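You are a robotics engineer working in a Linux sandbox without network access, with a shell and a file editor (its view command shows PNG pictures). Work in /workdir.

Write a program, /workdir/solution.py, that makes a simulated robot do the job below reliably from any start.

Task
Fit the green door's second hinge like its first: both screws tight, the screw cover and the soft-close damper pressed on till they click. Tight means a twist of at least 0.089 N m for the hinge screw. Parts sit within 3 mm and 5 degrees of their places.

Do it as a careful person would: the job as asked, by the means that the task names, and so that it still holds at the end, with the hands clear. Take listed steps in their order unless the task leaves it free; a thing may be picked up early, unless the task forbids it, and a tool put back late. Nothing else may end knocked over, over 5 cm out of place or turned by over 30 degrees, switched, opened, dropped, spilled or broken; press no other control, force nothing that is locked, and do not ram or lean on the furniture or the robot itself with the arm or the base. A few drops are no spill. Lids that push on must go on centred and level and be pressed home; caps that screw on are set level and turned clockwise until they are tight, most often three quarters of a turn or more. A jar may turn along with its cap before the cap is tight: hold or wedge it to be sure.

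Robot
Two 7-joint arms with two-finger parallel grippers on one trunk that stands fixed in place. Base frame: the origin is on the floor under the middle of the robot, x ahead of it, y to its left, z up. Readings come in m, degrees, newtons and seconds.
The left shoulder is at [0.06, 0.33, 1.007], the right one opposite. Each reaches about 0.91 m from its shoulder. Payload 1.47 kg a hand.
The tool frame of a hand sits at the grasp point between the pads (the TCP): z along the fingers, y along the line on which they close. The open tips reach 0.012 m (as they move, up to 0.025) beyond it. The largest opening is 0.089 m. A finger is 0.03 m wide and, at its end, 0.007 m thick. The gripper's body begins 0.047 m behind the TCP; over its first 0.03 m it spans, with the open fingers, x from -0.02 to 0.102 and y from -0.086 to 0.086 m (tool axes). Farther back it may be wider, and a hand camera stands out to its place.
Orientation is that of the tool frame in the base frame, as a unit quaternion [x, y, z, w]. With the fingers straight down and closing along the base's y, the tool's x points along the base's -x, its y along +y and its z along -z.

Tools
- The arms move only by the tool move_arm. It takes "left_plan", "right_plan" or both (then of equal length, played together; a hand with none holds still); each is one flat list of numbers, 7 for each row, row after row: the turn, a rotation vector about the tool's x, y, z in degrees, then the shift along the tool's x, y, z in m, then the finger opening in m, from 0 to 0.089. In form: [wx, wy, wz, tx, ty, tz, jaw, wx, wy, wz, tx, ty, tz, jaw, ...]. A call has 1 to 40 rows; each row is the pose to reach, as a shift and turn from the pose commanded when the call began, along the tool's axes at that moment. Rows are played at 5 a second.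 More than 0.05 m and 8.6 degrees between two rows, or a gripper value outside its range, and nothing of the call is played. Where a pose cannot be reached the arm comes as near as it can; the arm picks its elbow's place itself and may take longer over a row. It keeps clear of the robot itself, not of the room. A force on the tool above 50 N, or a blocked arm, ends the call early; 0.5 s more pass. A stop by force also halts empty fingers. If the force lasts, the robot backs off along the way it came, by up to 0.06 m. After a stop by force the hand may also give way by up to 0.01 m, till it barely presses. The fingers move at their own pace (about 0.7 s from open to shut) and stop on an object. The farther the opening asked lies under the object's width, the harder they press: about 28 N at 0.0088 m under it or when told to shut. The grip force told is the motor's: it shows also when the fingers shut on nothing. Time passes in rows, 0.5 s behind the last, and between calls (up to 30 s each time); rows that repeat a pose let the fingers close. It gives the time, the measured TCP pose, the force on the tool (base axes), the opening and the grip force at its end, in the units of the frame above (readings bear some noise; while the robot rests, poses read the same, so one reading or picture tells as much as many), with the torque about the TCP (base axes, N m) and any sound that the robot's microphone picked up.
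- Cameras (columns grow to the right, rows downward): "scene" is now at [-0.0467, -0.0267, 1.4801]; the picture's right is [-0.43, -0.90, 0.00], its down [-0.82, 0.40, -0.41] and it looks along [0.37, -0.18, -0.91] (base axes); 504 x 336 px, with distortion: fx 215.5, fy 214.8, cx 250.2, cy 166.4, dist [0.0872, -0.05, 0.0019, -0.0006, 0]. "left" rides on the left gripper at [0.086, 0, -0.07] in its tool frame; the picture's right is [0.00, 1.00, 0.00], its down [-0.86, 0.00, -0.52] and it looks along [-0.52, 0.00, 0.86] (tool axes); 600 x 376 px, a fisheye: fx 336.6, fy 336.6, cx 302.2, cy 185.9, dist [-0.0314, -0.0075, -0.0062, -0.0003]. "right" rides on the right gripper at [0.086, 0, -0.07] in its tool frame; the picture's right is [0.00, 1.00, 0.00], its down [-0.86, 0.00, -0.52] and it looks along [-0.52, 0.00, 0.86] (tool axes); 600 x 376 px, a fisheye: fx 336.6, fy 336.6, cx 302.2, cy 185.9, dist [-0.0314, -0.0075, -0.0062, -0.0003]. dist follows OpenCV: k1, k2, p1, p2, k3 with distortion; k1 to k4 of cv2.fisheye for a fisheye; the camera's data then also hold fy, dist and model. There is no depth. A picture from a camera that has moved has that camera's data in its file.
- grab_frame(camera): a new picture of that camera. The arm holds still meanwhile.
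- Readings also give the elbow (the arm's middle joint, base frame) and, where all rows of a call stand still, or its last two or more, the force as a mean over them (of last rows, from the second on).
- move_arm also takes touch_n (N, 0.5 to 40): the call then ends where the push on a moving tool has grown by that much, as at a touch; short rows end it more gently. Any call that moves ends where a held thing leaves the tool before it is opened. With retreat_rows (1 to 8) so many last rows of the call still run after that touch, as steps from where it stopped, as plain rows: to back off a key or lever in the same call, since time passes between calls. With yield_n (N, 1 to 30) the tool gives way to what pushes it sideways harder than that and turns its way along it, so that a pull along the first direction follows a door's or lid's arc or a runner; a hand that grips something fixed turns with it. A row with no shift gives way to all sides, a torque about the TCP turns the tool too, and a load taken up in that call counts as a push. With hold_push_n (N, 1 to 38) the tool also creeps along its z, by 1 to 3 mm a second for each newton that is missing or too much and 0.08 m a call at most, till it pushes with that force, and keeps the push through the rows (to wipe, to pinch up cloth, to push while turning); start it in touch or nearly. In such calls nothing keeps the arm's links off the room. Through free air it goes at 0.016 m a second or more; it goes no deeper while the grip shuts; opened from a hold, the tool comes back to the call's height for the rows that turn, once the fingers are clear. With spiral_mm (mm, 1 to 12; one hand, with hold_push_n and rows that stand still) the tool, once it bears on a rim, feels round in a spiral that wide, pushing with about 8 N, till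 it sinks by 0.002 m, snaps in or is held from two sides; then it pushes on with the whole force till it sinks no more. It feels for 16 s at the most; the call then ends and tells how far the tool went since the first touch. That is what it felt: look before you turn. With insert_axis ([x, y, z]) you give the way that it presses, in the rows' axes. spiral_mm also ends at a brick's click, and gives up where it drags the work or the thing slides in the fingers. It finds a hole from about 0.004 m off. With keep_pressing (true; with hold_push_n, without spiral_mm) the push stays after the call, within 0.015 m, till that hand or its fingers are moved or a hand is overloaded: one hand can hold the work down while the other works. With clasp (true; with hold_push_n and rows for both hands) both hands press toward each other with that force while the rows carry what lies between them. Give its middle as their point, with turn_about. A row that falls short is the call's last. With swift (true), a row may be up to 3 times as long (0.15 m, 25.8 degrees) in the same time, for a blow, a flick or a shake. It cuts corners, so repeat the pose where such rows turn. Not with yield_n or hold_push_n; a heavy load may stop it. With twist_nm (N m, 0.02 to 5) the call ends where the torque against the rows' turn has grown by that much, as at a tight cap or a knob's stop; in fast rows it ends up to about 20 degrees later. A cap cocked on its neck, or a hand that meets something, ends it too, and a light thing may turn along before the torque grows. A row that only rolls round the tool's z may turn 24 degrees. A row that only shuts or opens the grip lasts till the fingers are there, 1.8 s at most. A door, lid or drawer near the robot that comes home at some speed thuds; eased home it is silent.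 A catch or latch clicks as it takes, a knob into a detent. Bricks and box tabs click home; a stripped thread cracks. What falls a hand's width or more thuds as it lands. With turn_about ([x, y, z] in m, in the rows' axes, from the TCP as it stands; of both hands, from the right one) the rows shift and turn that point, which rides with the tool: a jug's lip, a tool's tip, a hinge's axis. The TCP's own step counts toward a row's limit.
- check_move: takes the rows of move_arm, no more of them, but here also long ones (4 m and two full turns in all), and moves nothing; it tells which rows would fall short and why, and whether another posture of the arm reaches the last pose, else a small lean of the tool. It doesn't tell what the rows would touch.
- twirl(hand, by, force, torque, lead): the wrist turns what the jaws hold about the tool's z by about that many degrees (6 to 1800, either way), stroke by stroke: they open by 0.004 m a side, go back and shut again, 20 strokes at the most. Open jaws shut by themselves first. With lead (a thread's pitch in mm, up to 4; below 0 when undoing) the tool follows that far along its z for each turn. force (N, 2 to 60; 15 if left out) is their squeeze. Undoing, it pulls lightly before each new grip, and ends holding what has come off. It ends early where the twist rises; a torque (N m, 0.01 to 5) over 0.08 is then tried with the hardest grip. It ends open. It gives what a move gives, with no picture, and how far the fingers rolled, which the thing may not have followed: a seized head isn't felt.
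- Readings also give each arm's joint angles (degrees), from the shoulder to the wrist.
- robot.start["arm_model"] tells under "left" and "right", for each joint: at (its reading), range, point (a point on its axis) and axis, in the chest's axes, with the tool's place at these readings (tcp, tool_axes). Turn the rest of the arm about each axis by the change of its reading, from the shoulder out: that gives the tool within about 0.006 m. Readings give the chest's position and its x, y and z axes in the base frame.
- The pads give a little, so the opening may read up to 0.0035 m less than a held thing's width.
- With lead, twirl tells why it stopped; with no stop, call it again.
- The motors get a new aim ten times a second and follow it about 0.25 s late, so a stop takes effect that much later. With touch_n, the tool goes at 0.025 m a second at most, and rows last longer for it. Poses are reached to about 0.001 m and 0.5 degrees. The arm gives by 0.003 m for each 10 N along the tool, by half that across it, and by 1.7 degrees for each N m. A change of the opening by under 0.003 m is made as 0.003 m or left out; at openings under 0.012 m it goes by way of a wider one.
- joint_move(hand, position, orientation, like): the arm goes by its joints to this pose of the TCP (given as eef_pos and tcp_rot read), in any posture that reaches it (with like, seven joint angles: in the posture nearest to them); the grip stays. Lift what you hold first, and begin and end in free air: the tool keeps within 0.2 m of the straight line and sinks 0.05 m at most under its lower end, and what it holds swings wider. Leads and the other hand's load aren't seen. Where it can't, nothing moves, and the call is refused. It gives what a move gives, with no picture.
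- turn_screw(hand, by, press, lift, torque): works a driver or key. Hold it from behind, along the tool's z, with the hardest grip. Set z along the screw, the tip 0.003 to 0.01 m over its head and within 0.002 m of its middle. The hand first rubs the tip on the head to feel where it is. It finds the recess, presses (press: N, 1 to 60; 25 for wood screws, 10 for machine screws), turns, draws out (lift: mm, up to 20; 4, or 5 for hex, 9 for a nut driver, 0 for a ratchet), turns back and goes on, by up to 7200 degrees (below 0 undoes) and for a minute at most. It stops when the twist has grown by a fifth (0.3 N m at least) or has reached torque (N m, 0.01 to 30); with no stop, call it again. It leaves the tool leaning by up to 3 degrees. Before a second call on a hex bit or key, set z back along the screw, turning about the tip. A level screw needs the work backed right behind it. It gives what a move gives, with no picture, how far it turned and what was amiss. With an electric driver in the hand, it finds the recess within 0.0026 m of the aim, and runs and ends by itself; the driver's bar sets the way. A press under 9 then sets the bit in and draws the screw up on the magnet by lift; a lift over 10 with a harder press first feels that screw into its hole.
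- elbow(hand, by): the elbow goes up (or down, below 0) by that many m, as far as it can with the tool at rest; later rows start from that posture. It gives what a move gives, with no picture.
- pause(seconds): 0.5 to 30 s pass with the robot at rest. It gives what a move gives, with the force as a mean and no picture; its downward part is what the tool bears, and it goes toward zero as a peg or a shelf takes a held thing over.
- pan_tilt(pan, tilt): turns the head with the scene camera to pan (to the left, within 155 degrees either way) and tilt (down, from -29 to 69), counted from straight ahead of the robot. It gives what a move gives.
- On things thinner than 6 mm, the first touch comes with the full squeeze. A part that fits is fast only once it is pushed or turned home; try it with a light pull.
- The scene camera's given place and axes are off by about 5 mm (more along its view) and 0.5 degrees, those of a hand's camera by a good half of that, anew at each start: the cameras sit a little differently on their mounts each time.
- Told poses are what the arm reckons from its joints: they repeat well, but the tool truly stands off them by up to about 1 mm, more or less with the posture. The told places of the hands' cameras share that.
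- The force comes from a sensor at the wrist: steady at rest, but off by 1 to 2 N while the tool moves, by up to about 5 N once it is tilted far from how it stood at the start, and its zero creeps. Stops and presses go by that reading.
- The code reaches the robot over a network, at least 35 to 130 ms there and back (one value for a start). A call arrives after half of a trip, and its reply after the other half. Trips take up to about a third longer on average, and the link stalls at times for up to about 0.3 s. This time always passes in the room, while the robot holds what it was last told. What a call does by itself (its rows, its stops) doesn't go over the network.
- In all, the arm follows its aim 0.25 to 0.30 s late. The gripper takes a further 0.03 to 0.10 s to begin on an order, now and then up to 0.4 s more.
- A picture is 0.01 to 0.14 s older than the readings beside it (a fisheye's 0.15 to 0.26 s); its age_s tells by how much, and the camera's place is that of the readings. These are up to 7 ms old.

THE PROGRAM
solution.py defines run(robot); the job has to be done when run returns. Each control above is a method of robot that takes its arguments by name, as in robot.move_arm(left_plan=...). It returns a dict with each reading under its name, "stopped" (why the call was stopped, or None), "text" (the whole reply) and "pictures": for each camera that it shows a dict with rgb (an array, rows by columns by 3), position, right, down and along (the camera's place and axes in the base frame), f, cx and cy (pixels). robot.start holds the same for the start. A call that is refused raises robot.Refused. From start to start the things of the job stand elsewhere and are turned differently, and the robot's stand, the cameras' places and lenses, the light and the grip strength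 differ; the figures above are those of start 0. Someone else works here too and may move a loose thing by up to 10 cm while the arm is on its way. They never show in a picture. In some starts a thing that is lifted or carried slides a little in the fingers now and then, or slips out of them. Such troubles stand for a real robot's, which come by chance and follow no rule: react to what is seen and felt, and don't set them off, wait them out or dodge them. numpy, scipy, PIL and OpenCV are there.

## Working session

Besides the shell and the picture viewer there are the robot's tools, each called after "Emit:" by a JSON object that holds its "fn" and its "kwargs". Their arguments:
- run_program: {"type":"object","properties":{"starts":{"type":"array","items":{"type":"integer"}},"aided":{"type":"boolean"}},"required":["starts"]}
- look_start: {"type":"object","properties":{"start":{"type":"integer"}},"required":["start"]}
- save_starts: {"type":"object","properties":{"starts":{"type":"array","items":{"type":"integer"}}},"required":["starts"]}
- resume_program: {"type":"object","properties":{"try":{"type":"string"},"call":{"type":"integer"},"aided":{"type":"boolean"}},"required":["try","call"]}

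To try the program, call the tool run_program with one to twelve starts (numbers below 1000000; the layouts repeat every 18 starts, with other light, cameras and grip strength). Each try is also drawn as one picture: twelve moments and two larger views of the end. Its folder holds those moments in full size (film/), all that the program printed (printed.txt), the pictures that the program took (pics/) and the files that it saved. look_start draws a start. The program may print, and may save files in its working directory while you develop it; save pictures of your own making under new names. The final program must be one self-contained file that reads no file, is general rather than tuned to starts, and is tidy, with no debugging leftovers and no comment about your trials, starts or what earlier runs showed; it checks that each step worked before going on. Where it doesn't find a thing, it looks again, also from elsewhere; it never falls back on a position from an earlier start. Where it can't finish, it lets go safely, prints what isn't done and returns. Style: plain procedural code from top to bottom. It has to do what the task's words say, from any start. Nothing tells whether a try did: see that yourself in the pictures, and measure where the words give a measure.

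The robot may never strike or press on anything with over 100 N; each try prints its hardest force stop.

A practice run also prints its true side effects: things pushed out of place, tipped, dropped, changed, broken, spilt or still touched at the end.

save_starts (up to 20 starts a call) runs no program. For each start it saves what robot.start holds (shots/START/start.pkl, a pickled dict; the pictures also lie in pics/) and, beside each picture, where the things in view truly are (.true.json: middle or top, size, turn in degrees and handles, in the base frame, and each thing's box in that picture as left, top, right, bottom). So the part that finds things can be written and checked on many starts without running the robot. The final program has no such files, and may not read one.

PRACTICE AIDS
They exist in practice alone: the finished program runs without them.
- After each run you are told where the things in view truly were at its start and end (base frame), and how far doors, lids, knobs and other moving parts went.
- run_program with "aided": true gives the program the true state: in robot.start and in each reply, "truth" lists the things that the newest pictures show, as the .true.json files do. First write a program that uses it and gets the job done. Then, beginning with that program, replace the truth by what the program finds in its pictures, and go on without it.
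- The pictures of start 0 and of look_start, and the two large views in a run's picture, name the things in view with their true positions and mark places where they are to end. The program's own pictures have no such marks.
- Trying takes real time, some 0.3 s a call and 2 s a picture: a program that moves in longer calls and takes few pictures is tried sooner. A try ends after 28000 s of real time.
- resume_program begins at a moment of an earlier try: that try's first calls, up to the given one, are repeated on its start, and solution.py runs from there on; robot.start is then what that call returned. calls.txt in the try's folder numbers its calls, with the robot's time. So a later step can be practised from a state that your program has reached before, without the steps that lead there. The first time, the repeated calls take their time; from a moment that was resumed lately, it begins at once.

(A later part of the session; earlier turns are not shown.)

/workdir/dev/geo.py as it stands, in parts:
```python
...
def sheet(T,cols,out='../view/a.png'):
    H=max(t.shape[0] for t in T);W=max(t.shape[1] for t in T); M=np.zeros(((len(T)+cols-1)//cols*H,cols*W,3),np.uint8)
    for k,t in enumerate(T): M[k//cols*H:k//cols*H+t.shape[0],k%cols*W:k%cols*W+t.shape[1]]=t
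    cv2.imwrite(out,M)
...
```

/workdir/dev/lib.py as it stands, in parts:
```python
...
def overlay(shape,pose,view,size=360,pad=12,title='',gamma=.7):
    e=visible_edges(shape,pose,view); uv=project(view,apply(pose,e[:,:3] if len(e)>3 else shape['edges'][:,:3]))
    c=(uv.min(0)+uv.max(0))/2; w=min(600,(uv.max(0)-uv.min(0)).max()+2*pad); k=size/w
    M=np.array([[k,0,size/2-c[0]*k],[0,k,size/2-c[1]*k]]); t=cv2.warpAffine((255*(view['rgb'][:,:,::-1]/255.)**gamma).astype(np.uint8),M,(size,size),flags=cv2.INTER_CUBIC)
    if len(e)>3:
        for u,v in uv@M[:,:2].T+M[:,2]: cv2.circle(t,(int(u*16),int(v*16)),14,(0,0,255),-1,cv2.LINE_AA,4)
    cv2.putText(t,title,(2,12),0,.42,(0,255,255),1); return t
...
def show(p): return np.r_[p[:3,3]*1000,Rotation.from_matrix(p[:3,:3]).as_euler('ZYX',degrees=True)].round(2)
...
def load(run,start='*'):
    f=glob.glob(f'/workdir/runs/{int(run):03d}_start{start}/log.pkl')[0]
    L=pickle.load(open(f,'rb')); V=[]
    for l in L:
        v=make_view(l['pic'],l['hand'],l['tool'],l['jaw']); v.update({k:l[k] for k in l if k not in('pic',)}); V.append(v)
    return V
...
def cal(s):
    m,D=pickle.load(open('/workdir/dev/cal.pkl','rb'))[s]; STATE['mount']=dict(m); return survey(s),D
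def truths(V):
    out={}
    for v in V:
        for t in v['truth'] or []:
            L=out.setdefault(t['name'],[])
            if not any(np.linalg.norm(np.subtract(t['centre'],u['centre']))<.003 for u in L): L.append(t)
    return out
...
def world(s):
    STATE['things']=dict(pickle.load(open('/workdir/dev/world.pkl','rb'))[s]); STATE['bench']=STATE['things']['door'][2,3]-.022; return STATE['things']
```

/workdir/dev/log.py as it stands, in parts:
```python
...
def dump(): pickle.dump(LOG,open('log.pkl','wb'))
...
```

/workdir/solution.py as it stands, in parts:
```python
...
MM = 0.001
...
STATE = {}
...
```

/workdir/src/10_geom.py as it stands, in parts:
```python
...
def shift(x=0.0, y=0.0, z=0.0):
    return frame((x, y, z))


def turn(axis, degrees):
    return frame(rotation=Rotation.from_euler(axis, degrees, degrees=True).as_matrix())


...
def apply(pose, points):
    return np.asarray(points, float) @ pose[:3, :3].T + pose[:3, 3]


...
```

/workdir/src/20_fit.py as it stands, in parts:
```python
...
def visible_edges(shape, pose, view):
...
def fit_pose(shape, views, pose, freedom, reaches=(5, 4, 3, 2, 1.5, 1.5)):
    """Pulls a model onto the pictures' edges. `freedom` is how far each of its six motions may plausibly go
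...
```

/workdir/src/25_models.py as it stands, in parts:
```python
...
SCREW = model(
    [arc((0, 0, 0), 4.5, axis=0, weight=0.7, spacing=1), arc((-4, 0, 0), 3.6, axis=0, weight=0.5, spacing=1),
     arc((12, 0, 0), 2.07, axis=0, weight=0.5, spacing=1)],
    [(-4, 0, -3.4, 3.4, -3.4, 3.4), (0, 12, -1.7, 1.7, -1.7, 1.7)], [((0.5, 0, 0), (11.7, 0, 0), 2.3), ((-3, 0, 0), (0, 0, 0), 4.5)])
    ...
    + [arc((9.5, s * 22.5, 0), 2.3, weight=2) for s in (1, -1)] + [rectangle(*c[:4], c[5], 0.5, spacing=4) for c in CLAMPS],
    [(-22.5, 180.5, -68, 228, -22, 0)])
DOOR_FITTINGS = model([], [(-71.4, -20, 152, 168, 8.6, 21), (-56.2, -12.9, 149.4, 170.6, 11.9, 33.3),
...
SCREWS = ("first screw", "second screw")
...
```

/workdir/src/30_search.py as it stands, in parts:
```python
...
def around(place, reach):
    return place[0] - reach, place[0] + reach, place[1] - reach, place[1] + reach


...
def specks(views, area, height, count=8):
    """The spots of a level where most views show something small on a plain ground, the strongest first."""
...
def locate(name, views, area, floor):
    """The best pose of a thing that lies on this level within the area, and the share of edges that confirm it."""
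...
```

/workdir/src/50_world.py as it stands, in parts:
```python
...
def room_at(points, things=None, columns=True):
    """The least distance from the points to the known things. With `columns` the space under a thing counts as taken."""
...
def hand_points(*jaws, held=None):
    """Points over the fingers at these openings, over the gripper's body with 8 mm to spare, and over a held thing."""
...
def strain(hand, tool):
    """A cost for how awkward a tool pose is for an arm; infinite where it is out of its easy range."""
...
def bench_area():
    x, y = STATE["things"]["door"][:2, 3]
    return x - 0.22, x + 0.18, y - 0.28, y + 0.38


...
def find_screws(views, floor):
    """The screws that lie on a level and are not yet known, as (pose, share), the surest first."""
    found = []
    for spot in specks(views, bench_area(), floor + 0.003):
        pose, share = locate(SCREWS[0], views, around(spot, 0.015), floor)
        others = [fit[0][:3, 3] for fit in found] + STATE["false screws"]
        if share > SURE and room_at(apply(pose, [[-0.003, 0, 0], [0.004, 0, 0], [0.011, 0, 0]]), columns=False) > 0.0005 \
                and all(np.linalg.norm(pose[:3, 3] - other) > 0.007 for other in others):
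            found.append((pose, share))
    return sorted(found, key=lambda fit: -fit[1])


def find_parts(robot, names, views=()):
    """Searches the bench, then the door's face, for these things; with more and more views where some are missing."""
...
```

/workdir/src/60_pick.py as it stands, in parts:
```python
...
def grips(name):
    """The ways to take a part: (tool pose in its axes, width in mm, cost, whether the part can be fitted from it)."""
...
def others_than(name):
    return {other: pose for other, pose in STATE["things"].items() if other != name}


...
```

```bash
cd /workdir/dev; cat > g8.py <<'E'
from lib import *
T=[]
for s in (2,5,9,14):
    V,D=cal(s); th=world(s); t=truths(V)
    for n in SCREWS: del th[n]
    for p in specks(V,bench_area(),STATE['bench']+.003):
        P,sh=locate(SCREWS[0],V,around(p,.015),STATE['bench'])
        if sh>.33:
            vis=sum(len(visible_edges(SCREW,P,v)) for v in V); keep=STATE['things']; STATE['things']={}; al=sum(len(visible_edges(SCREW,P,v)) for v in V); s2=fit_pose(SCREW,V,P,[.01]*6,(1.5,))[1]; STATE['things']=keep
            true=min(np.linalg.norm(P[:3,3]-u['centre']) for u in t['hinge screw'])<.008
            print(s,true,show(inv(D)@P)[:4],((p-P[:3,3])*1000).round(),'%.2f %.2f'%(sh,s2),vis,al)
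            if not true: T+=[overlay(SCREW,P,v,180,title=str(s)) for v in sorted(V,key=lambda v:-len(visible_edges(SCREW,P,v)))[:4]]
sheet(T,8)
E
python3 g8.py
```

```text
2 False [ 119.8  -276.78  -17.86 -178.45] [-6. -3. -1.] 0.42 0.41 288 306
2 True [ -66.   -100.02  -17.73 -107.51] [-3. -2. -1.] 0.56 0.56 588 588
2 True [-76.64 185.42 -17.95 175.97] [-2. -3. -1.] 0.55 0.50 365 429
2 False [-23.49 227.99 -18.12 -95.27] [-3.  3. -1.] 0.53 0.40 239 500
5 True [ -94.55   44.72  -17.83 -108.84] [-3. -4. -1.] 0.56 0.56 649 649
5 True [-173.05  226.27  -18.2  -156.74] [-6. -4. -1.] 0.47 0.44 376 413
5 False [  71.25 -276.86  -17.63  177.84] [-6.  6. -1.] 0.36 0.29 301 412
5 False [-14.54 229.26 -17.79 175.02] [-10.   4.  -1.] 0.52 0.28 176 512
5 False [ -14.74  -69.41  -17.7  -179.28] [-11.  -2.  -1.] 0.50 0.30 278 593
9 True [-58.22 -76.33 -18.01 144.96] [-2.  2. -1.] 0.53 0.53 577 577
9 True [-84.16 121.7  -17.75  79.44] [ 1.  0. -1.] 0.54 0.54 635 635
9 False [-24.52 -68.   -18.09  90.3 ] [-0. -4. -1.] 0.54 0.48 507 590
14 True [ -38.05 -112.69  -17.6  -100.17] [-2. -8. -1.] 0.55 0.56 568 568
14 True [-37.83  74.87 -17.83 118.45] [-1.  4. -1.] 0.54 0.55 649 649
14 False [ -14.67  -69.49  -17.75 -178.42] [-9. -3. -1.] 0.55 0.32 279 593
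```

View /workdir/view/a.png

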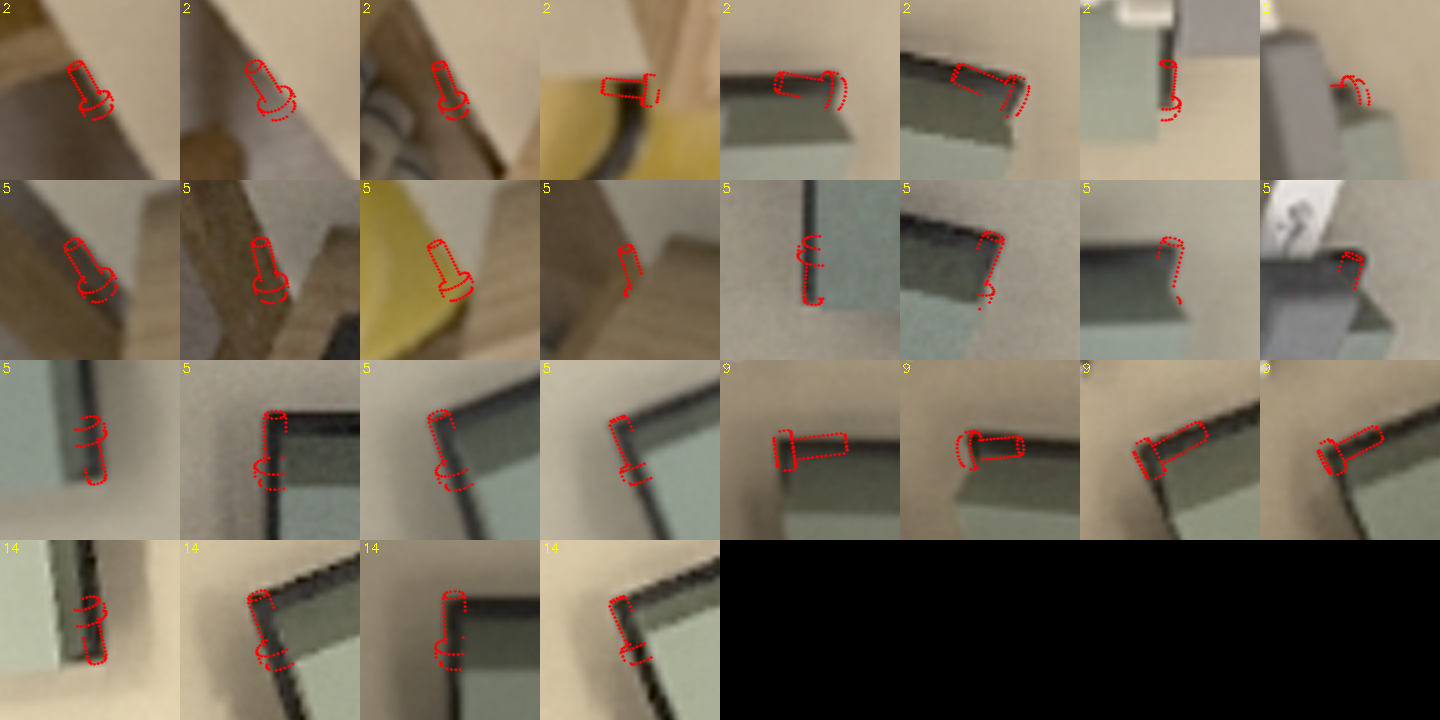

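```bash
cd /workdir; python3 - <<'E'
s=open('src/25_models.py').read()
s=s.replace("[(-22.5, 180.5, -68, 228, -22, 0)])","[(-22.5, 180.5, -68, 228, -22, 0), (-25, 183, -70.5, 230.5, -22, -18)])")
open('src/25_models.py','w').write(s)
s=open('src/50_world.py').read()
s=s.replace("return x - 0.22, x + 0.18, y - 0.28, y + 0.38","return x - 0.203, x + 0.18, y - 0.266, y + 0.38").replace("columns=False) > 0.0005","columns=False) > 0.001")
open('src/50_world.py','w').write(s)
E
cd dev; cat > g9.py <<'E'
from lib import *
W=pickle.load(open('world.pkl','rb'))
for s in range(18):
    V,D=cal(s); th=world(s); t=truths(V); b=t['tool block'][0]
    th['tool block']=shift(*b['centre'][:2],.81)@turn('z',b['yaw']+90); th['driver']=th['tool block']@shift(z=-.064)
    if s in(2,5,9,14):
        find_parts(None,SCREWS,V); print([min(np.linalg.norm(apply(th[n],(.004,0,0))-u['centre']) for u in t['hinge screw'])*1000 for n in SCREWS])
    W[s]=dict(th)
pickle.dump(W,open('world.pkl','wb'))
for s,n in((1,'hinge'),(16,'second screw'),(15,'first screw'),(9,'first screw'),(10,'second screw'),(3,'cover')):
    th=world(s); print(s,n,show(inv(th['door'])@th[n]))
    for k,(g,w,c,f) in enumerate(grips(n)):
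        tool=th[n]@g; st=[strain(h,tool) for h in HANDS]
        if min(st)==np.inf or k>23: continue
        pts=apply(tool,hand_points((w+6)*MM,w*MM)); r={o:round(room_at(pts,{o:p})*1000,1) for o,p in others_than(n).items()}
        print('  ',k,show(g)[[0,1,2,3,4]],np.round(st,1),{o:float(x) for o,x in r.items() if x<4},round((pts[:,2].min()-STATE['bench'])*1000,1))
E
python3 g9.py
```

```text
[np.float64(0.9408450350357898), np.float64(1.2101392110102678)]
[np.float64(0.8862714158313941), np.float64(1.722721690522493)]
[np.float64(0.8914851765416036), np.float64(0.6406502056448572)]
[np.float64(0.6642028182667665), np.float64(0.4031136564534119)]
1 hinge [ -26.66 -121.47   -8.75  108.53    6.13    7.22]
   0 [-38.     0.    31.26   0.     0.  ] [inf 0.5] {'driver': -15.4, 'tool block': -1.1} 19.3
   1 [-41.95   0.    30.95   0.    -9.  ] [inf 0.5] {'driver': -19.1, 'tool block': -4.3} 20.2
   2 [-34.05   0.    30.95   0.     9.  ] [inf  1.] {'driver': -2.9, 'tool block': 2.5, 'cup block': 2.4} 16.8
   3 [-38.     0.    31.26 180.     0.  ] [2.4 0.4] {'driver': -15.4, 'tool block': -1.1} 19.3
   4 [-34.05  -0.    30.95 180.    -9.  ] [1.9 1. ] {'driver': -2.9, 'tool block': 2.5, 'cup block': 2.4} 16.8
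   5 [-41.95   0.    30.95 180.     9.  ] [inf 0.3] {'driver': -19.1, 'tool block': -4.3} 20.2
   6 [-38.     0.    35.76   0.     0.  ] [inf 0.5] {'driver': -15.6, 'tool block': -1.1} 23.7
   7 [-41.95   0.    35.45   0.    -9.  ] [inf 0.5] {'driver': -19.3, 'tool block': -3.9} 24.6
   8 [-34.05   0.    35.45   0.     9.  ] [inf  1.] {'driver': -3.1, 'tool block': 2.3} 21.3
   9 [-38.     0.    35.76 180.     0.  ] [2.4 0.4] {'driver': -15.6, 'tool block': -1.1} 23.7
   10 [-34.05  -0.    35.45 180.    -9.  ] [1.9 1. ] {'driver': -3.1, 'tool block': 2.3} 21.3
   11 [-41.95   0.    35.45 180.     9.  ] [inf 0.3] {'driver': -19.3, 'tool block': -3.9} 24.6
   12 [-46.     0.    31.26   0.     0.  ] [inf 0.5] {'driver': -18.5, 'tool block': -4.7} 20.1
   13 [-49.95   0.    30.95   0.    -9.  ] [inf 0.5] {'driver': -14.3, 'tool block': -7.4} 21.0
   14 [-42.05   0.    30.95   0.     9.  ] [inf  1.] {'driver': -6.7, 'tool block': -1.3, 'cup block': 3.2} 17.7
   15 [-46.     0.    31.26 180.     0.  ] [2.6 0.4] {'driver': -18.5, 'tool block': -4.7} 20.1
   16 [-42.05  -0.    30.95 180.    -9.  ] [2.1 1. ] {'driver': -6.7, 'tool block': -1.3, 'cup block': 3.2} 17.7
   17 [-49.95   0.    30.95 180.     9.  ] [inf 0.3] {'driver': -14.3, 'tool block': -7.4} 21.0
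   18 [-46.     0.    35.76   0.     0.  ] [inf 0.5] {'driver': -18.7, 'tool block': -1.1} 24.6
   19 [-49.95   0.    35.45   0.    -9.  ] [inf 0.5] {'driver': -14.5, 'tool block': -3.0} 25.5
   20 [-42.05   0.    35.45   0.     9.  ] [inf  1.] {'driver': -6.9, 'tool block': 1.3} 22.1
   21 [-46.     0.    35.76 180.     0.  ] [2.6 0.4] {'driver': -18.7, 'tool block': -1.1} 24.6
   22 [-42.05  -0.    35.45 180.    -9.  ] [2.1 1. ] {'driver': -6.9, 'tool block': 1.3} 22.1
   23 [-49.95   0.    35.45 180.     9.  ] [inf 0.3] {'driver': -14.5, 'tool block': -3.0} 25.5
16 second screw [  13.46 -167.24  -18.05  -84.11   12.55   -0.04]
   0 [ 13.51   0.    24.56   0.   -12.5 ] [1.9 0.4] {'driver': 3.6, 'tool block': -3.9} -0.3
   1 [ 13.51   0.    24.56 180.    12.5 ] [3.8 0.2] {'driver': 3.6, 'tool block': -3.9} -0.3
   2 [  4.23   0.    22.5    0.   -12.5 ] [1.7 0.4] {'driver': -3.6, 'tool block': -3.9} -0.3
   3 [  4.23   0.    22.5  180.    12.5 ] [3.6 0.2] {'driver': -3.6, 'tool block': -3.9} -0.3
   4 [ -2.6    0.    20.98   0.   -12.5 ] [1.5 0.4] {'driver': 2.6, 'tool block': -3.9} -0.3
   5 [ -2.6    0.    20.98 180.    12.5 ] [3.4 0.2] {'driver': 2.6, 'tool block': -3.9} -0.3
   6 [ -9.44   0.    19.47   0.   -12.5 ] [1.4 0.4] {'driver': 0.8, 'tool block': -3.9} -0.3
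   7 [ -9.44   0.    19.47 180.    12.5 ] [3.3 0.2] {'driver': 0.8, 'tool block': -3.9} -0.3
   8 [-16.27   0.    17.95   0.   -12.5 ] [1.3 0.4] {'driver': -1.8, 'tool block': -3.8} -0.3
   9 [-16.27   0.    17.95 180.    12.5 ] [3.1 0.2] {'driver': -1.8, 'tool block': -3.8} -0.3
   10 [-0.67  0.   21.52 90.    0.  ] [1.6 0. ] {'driver': -11.8, 'tool block': 1.2} -0.2
   11 [ -0.67   0.    21.52 -90.     0.  ] [2.2 inf] {'driver': 0.4} -0.2
   12 [-0.67 -6.   21.52 90.    0.  ] [1.6 0. ] {'driver': -16.4, 'tool block': 1.2} -0.2
   13 [ -0.67  -6.    21.52 -90.     0.  ] [2.2 inf] {'driver': 0.5} -0.2
   14 [-0.67  6.   21.52 90.    0.  ] [1.7 0. ] {'driver': -17.4, 'tool block': 0.9} -0.2
   15 [ -0.67   6.    21.52 -90.     0.  ] [2.3 inf] {'driver': -4.3, 'tool block': 0.9} -0.2
   16 [ -0.67 -11.    21.52  90.     0.  ] [1.5 0. ] {'driver': -17.5, 'tool block': 1.2} -0.2
   17 [ -0.67 -11.    21.52 -90.     0.  ] [2.1 inf] {'driver': 1.6} -0.2
   18 [-0.67 11.   21.52 90.    0.  ] [1.7 0. ] {'driver': -17.5, 'tool block': -3.7} -0.2
   19 [ -0.67  11.    21.52 -90.     0.  ] [2.4 inf] {'driver': -9.3, 'tool block': -3.7} -0.2
15 first screw [-107.21  146.83  -17.76  -87.03   12.51   -0.65]
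   0 [ 13.51   0.    24.56   0.   -12.5 ] [0.  1.3] {'fittings': 0.2} -0.0
   1 [ 13.51   0.    24.56 180.    12.5 ] [1.3 0.1] {'fittings': 0.2} -0.0
   2 [  4.23   0.    22.5    0.   -12.5 ] [0.  1.3] {'fittings': -1.8} -0.1
   3 [  4.23   0.    22.5  180.    12.5 ] [1.3 0.1] {'fittings': -1.8} -0.1
   4 [ -2.6    0.    20.98   0.   -12.5 ] [0.  1.3] {'fittings': -1.8} -0.1
   5 [ -2.6    0.    20.98 180.    12.5 ] [1.3 0.1] {'fittings': -1.8} -0.1
   6 [ -9.44   0.    19.47   0.   -12.5 ] [0.  1.4] {'fittings': -1.5} -0.1
   7 [ -9.44   0.    19.47 180.    12.5 ] [1.3 0.1] {'fittings': -1.5} -0.1
   8 [-16.27   0.    17.95   0.   -12.5 ] [0.  1.4] {'fittings': -1.5} -0.1
   9 [-16.27   0.    17.95 180.    12.5 ] [1.2 0.1] {'fittings': -1.5} -0.1
   10 [-0.67  0.   21.52 90.    0.  ] [0.1 0.1] {} -0.0
   11 [ -0.67   0.    21.52 -90.     0.  ] [1.1 1.1] {} -0.0
   12 [-0.67 -6.   21.52 90.    0.  ] [0.1 0.1] {} 0.0
   13 [ -0.67  -6.    21.52 -90.     0.  ] [1.1 1.1] {} 0.0
   14 [-0.67  6.   21.52 90.    0.  ] [0.1 0.1] {} -0.1
   15 [ -0.67   6.    21.52 -90.     0.  ] [1.1 1.2] {} -0.1
   16 [ -0.67 -11.    21.52  90.     0.  ] [0.1 0.1] {} 0.1
   17 [ -0.67 -11.    21.52 -90.     0.  ] [1.1 1.1] {} 0.1
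   18 [-0.67 11.   21.52 90.    0.  ] [0.1 0.1] {} -0.1
   19 [ -0.67  11.    21.52 -90.     0.  ] [1.2 1.2] {} -0.1
9 first screw [-84.16 121.7  -17.75  79.44  12.5   -1.  ]
   0 [ 13.51   0.    24.56   0.   -12.5 ] [0.8 0.1] {'fittings': -4.6} -0.1
   1 [ 13.51   0.    24.56 180.    12.5 ] [0.1 1.8] {'fittings': -4.6} -0.1
   2 [  4.23   0.    22.5    0.   -12.5 ] [0.9 0.1] {} -0.2
   3 [  4.23   0.    22.5  180.    12.5 ] [0.1 1.8] {} -0.2
   4 [ -2.6    0.    20.98   0.   -12.5 ] [0.9 0.1] {} -0.2
   5 [ -2.6    0.    20.98 180.    12.5 ] [0.1 1.8] {} -0.2
   6 [ -9.44   0.    19.47   0.   -12.5 ] [0.9 0.1] {} -0.2
   7 [ -9.44   0.    19.47 180.    12.5 ] [0.1 1.7] {} -0.2
   8 [-16.27   0.    17.95   0.   -12.5 ] [0.9 0.1] {} -0.2
   9 [-16.27   0.    17.95 180.    12.5 ] [0.1 1.7] {} -0.2
   10 [-0.67  0.   21.52 90.    0.  ] [1.6 0.8] {'fittings': -4.4} -0.1
   11 [ -0.67   0.    21.52 -90.     0.  ] [0.1 0.1] {'fittings': -4.4} -0.1
   12 [-0.67 -6.   21.52 90.    0.  ] [1.7 0.9] {'fittings': -4.3} -0.0
   13 [ -0.67  -6.    21.52 -90.     0.  ] [0.1 0.1] {'fittings': -4.3} -0.0
   14 [-0.67  6.   21.52 90.    0.  ] [1.6 0.8] {'fittings': -4.1} -0.2
   15 [ -0.67   6.    21.52 -90.     0.  ] [0.  0.1] {'fittings': -4.1} -0.2
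   16 [ -0.67 -11.    21.52  90.     0.  ] [1.7 0.9] {'fittings': -6.7} 0.1
   17 [ -0.67 -11.    21.52 -90.     0.  ] [0.1 0.1] {'fittings': -6.7} 0.1
   18 [-0.67 11.   21.52 90.    0.  ] [1.6 0.8] {'fittings': -1.3} -0.3
   19 [ -0.67  11.    21.52 -90.     0.  ] [0.  0.1] {'fittings': -1.3} -0.3
10 second screw [-100.02  160.96  -17.99   26.12   12.58    0.45]
   0 [ 13.51   0.    24.56   0.   -12.5 ] [0.1 0.2] {'fittings': -6.9} -0.3
   1 [ 13.51   0.    24.56 180.    12.5 ] [0.7 1.8] {'fittings': -6.9} -0.3
   2 [  4.23   0.    22.5    0.   -12.5 ] [0.1 0.1] {'fittings': -4.1} -0.3
   3 [  4.23   0.    22.5  180.    12.5 ] [0.7 1.8] {'fittings': -4.1} -0.3
   4 [ -2.6    0.    20.98   0.   -12.5 ] [0.1 0.1] {'fittings': 0.8} -0.3
   5 [ -2.6    0.    20.98 180.    12.5 ] [0.6 1.7] {'fittings': 0.8} -0.3
   6 [ -9.44   0.    19.47   0.   -12.5 ] [0.2 0.1] {} -0.3
   7 [ -9.44   0.    19.47 180.    12.5 ] [0.6 1.7] {} -0.3
   8 [-16.27   0.    17.95   0.   -12.5 ] [0.2 0.1] {} -0.3
   9 [-16.27   0.    17.95 180.    12.5 ] [0.6 1.7] {} -0.3
   10 [-0.67  0.   21.52 90.    0.  ] [2.2 0.2] {'fittings': -7.9} -0.2
   11 [ -0.67   0.    21.52 -90.     0.  ] [0.1 0.9] {'fittings': -7.9} -0.2
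   12 [-0.67 -6.   21.52 90.    0.  ] [2.2 0.2] {'fittings': -7.8} -0.3
   13 [ -0.67  -6.    21.52 -90.     0.  ] [0.1 0.9] {'fittings': -7.8} -0.3
   14 [-0.67  6.   21.52 90.    0.  ] [2.2 0.2] {'fittings': -5.0} -0.2
   15 [ -0.67   6.    21.52 -90.     0.  ] [0.1 1. ] {'fittings': -5.0} -0.2
   16 [ -0.67 -11.    21.52  90.     0.  ] [2.2 0.2] {'fittings': -7.7} -0.3
   17 [ -0.67 -11.    21.52 -90.     0.  ] [0.1 0.9] {'fittings': -7.7} -0.3
   18 [-0.67 11.   21.52 90.    0.  ] [2.2 0.2] {'fittings': -0.9} -0.1
   19 [ -0.67  11.    21.52 -90.     0.  ] [0.1 1. ] {'fittings': -0.9} -0.1
3 cover [  22.38 -225.63  -21.29  175.09    0.2     0.07]
   1 [  0.     0.    22.55 180.     0.  ] [inf  0.] {'driver': -15.7, 'tool block': -4.5} 2.6
   3 [ -4.     0.    22.55 180.     0.  ] [inf  0.] {'driver': -11.7, 'tool block': -4.5} 2.6
   5 [  4.     0.    22.55 180.     0.  ] [inf  0.] {'driver': -16.2, 'tool block': -2.8} 2.6
   7 [ -8.     0.    22.55 180.     0.  ] [inf  0.] {'driver': -14.8, 'tool block': -4.5} 2.7
   9 [  8.     0.    22.55 180.     0.  ] [inf  0.] {'driver': -16.2, 'tool block': 0.6} 2.6
   10 [ 0.    0.   27.26 90.    0.  ] [inf 0.4] {'driver': -10.4, 'tool block': -16.9} 2.7
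   11 [ -0.    -5.25  29.71  90.   -12.  ] [2.  0.9] {'driver': -10.4, 'tool block': -16.9} 2.3
   12 [ 0.    5.25 29.71 90.   12.  ] [inf 0.7] {'driver': -10.4, 'tool block': -14.5} 2.4
   13 [  0.     0.    27.26 -90.     0.  ] [inf 0.2] {'driver': -10.4, 'tool block': -16.9} 2.7
   14 [ -0.     5.25  29.71 -90.   -12.  ] [inf 0.6] {'driver': -10.4, 'tool block': -14.5} 2.4
   15 [  0.    -5.25  29.71 -90.    12.  ] [3.4 0.5] {'driver': -10.4, 'tool block': -16.9} 2.3
   16 [  0.   -12.    27.26  90.     0.  ] [inf 0.5] {'driver': -10.4, 'tool block': -16.9} 2.6
   17 [ -0.   -17.25  29.71  90.   -12.  ] [1.8 0.9] {'driver': -10.4, 'tool block': -16.9} 2.3
   18 [ 0.   -6.75 29.71 90.   12.  ] [inf 0.7] {'driver': -10.4, 'tool block': -16.2} 2.4
   19 [  0.   -12.    27.26 -90.     0.  ] [inf 0.2] {'driver': -10.4, 'tool block': -16.9} 2.6
   20 [ -0.    -6.75  29.71 -90.   -12.  ] [inf 0.6] {'driver': -10.4, 'tool block': -16.2} 2.4
   21 [  0.   -17.25  29.71 -90.    12.  ] [3.2 0.5] {'driver': -10.4, 'tool block': -16.9} 2.3
   22 [ 0.   12.   27.26 90.    0.  ] [inf 0.4] {'driver': -10.4, 'tool block': -16.9} 2.7
   23 [ -0.     6.75  29.71  90.   -12.  ] [2.2 0.9] {'driver': -10.4, 'tool block': -16.9} 2.4
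```

```bash
cd /workdir; ls; ls src dev; wc -l src/*.py; cat src/00_head.py src/10_geom.py
```

```text
__pycache__
dev
pics
runs
shots
solution.py
src
start0
view
dev:
ba1.py
ba2.py
base.py
build.sh
c.py
cal.pkl
crop.py
d1.py
d2.py
d3.py
dots.pkl
ex1.py
ex2.py
ex3.py
ex4.py
f1.py
f2.py
g1.py
g2.py
g3.py
g4.py
g5.py
g6.py
g7.py
g8.py
g9.py
geo.py
h1.py
kin.py
lib.py
lm.py
log.py
m1.py
m2.py
m3.py
m4.py
mont.py
o1.py
o2.py
t.py
v.py
world.pkl
x003_cam.npy
x003_tool.npy
x004.npy

src:
00_head.py
10_geom.py
20_fit.py
25_models.py
30_search.py
40_motion.py
50_world.py
60_pick.py
   22 src/00_head.py
  149 src/10_geom.py
  151 src/20_fit.py
   79 src/25_models.py
  137 src/30_search.py
   97 src/40_motion.py
  186 src/50_world.py
  183 src/60_pick.py
 1004 total
"""Fits the door's second cup hinge: hinge into its bore, two screws, screw cover, soft-close damper."""
import cv2
import numpy as np
from numpy.linalg import inv
from scipy import ndimage
from scipy.spatial.transform import Rotation

MM = 0.001
FLIP = np.diag([1.0, -1.0, -1.0, 1.0])
OPEN = 0.089
HANDS = ("left", "right")
SHOULDER = {"left": np.array([0.06, 0.33, 1.007]), "right": np.array([0.06, -0.33, 1.007])}
SURE = 0.38  # the share of a model's edges that the pictures have to confirm

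# What the program knows: the last reading, the jaws' orders, the cameras' mounts, the bench's height,
# the poses of the things that it has found, and what each hand holds (name, pose in the tool frame).
STATE = {}


class Setback(Exception):
    """A check has failed; the step has to be taken up again."""

# ---------------------------------------------------------------- geometry

def frame(position=(0, 0, 0), rotation=np.eye(3)):
    pose = np.eye(4)
    pose[:3, :3], pose[:3, 3] = rotation, position
    return pose


def shift(x=0.0, y=0.0, z=0.0):
    return frame((x, y, z))


def turn(axis, degrees):
    return frame(rotation=Rotation.from_euler(axis, degrees, degrees=True).as_matrix())


def nudge(six):
    """The pose made of a shift (m) and a rotation vector (rad)."""
    return frame(six[:3], Rotation.from_rotvec(six[3:]).as_matrix())


def as_six(pose):
    return np.r_[pose[:3, 3], Rotation.from_matrix(pose[:3, :3]).as_rotvec()]


def apply(pose, points):
    return np.asarray(points, float) @ pose[:3, :3].T + pose[:3, 3]


def unit(v):
    return v / (np.linalg.norm(v, axis=-1, keepdims=True) + 1e-12)


def wrap(degrees):
    return (degrees + 180.0) % 360.0 - 180.0


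def heading(vector):
    return float(np.degrees(np.arctan2(vector[1], vector[0])))


def angle_of(pose):
    return float(np.degrees(Rotation.from_matrix(pose[:3, :3]).magnitude()))


def tilt_of(pose):
    return float(np.degrees(np.arccos(np.clip(abs(pose[2, 2]), 0, 1))))


def upright(position, facing):
    """A tool pose with the fingers straight down and the camera's side toward the heading `facing`."""
    return shift(*position) @ turn("z", facing) @ FLIP


def tip_reach(jaw):
    """How far the finger tips stand beyond the TCP at this opening."""
    return float(np.interp(jaw, [0.0, 0.02, 0.04, 0.06, 0.075, 0.089], [0.0251, 0.0253, 0.0241, 0.0209, 0.0171, 0.012]))


def lens_pose(view):
    return view["tool"] @ STATE["mount"][view["hand"]]


def to_pixels(view, local):
    """Pixels of points given in the camera's own axes."""
    across = np.hypot(local[..., 0], local[..., 1]) + 1e-9
    angle = np.minimum(np.arctan2(across, local[..., 2]), 1.25)
    k, a2 = view["dist"], angle * angle
    scale = angle * (1 + a2 * (k[0] + a2 * (k[1] + a2 * (k[2] + a2 * k[3])))) / across
    return np.stack([view["cx"] + view["f"] * scale * local[..., 0], view["cy"] + view["fy"] * scale * local[..., 1]], -1)


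def project(view, points):
    return to_pixels(view, apply(inv(lens_pose(view)), points))


def sight_lines(view, pixels):
    pixels = np.asarray(pixels, float)
    a, b = (pixels[..., 0] - view["cx"]) / view["f"], (pixels[..., 1] - view["cy"]) / view["fy"]
    bent, k = np.hypot(a, b) + 1e-9, view["dist"]
    angle = bent
    for _ in range(10):
        a2 = angle * angle
        angle = bent / (1 + a2 * (k[0] + a2 * (k[1] + a2 * (k[2] + a2 * k[3]))))
    local = np.stack([np.sin(angle) * a / bent, np.sin(angle) * b / bent, np.cos(angle)], -1)
    return local @ lens_pose(view)[:3, :3].T


def on_level(view, pixels, height):
    """Where the sight lines of these pixels meet a level plane."""
    eye, lines = lens_pose(view)[:3, 3], sight_lines(view, pixels)
    return eye + lines * ((height - eye[2]) / lines[..., 2])[..., None]


def sample(image, pixels):
    flat = np.ascontiguousarray(pixels.reshape(-1, 2), np.float32)
    padded = np.concatenate([flat, np.zeros((-len(flat) % 512, 2), np.float32)]).reshape(-1, 512, 2)
    values = cv2.remap(image, padded, None, cv2.INTER_LINEAR, borderMode=cv2.BORDER_REPLICATE)
    return values.reshape((-1,) + image.shape[2:])[:len(flat)].reshape(pixels.shape[:-1] + image.shape[2:])


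def inside_picture(view, pixels, margin=3):
    rows, columns = view["rgb"].shape[:2]
    u, v = pixels[..., 0], pixels[..., 1]
    return (u > margin) & (u < columns - 1 - margin) & (v > margin) & (v < rows - 1 - margin)


def hidden_by(boxes, points, eye):
    """Which of the points lie behind one of the boxes (low corner, high corner), seen from the eye."""
    hidden = np.zeros(len(points), bool)
    step = 1.0 / np.where(np.abs(eye - points) < 1e-9, 1e-9, eye - points)
    for low, high in boxes:
        a, b = (low - points) * step, (high - points) * step
        enter, leave = np.minimum(a, b).max(1), np.maximum(a, b).min(1)
        hidden |= (enter < leave) & (leave > 0) & (enter < 1)
    return hidden


def finger_boxes(jaw):
    """The fingers and their links as boxes in the tool frame."""
    tip, inner, boxes = tip_reach(jaw), jaw / 2, []
    for half, near, far, back, front in ((0.016, 0.0, 0.007, -0.047, 0.0), (0.012, 0.0, 0.0125, -0.047, -0.012),
                                         (0.019, 0.003, 0.022, -0.056, -0.031), (0.019, 0.0, 0.045, -0.09, -0.048)):
        for side in (1, -1):
            ys = sorted((side * (inner + near), side * (inner + far)))
            boxes.append([[-half, ys[0], tip + back], [half, ys[1], tip + front]])
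    return np.array(boxes)


def box_points(box, step):
    """Points over the faces of a box (low corner, high corner)."""
    axes = [np.linspace(low, high, int(np.ceil((high - low) / step)) + 1) for low, high in box.T]
    grid = np.stack(np.meshgrid(*axes, indexing="ij"), -1).reshape(-1, 3)
    return grid[((grid == box[0]) | (grid == box[1])).any(1)]


def box_distance(boxes, points):
    """How far each point lies outside the nearest box; below zero inside."""
    gaps = np.maximum(boxes[:, 0] - points[:, None], points[:, None] - boxes[:, 1])
    return (np.linalg.norm(np.maximum(gaps, 0), axis=2) + np.minimum(gaps.max(2), 0)).min(1)


def grown(boxes, margin):
    return boxes + np.array([[-margin], [margin]])


def top_of(shape, pose):
    return max(apply(pose, box_points(box, 1.0))[:, 2].max() for box in shape["boxes"])
```

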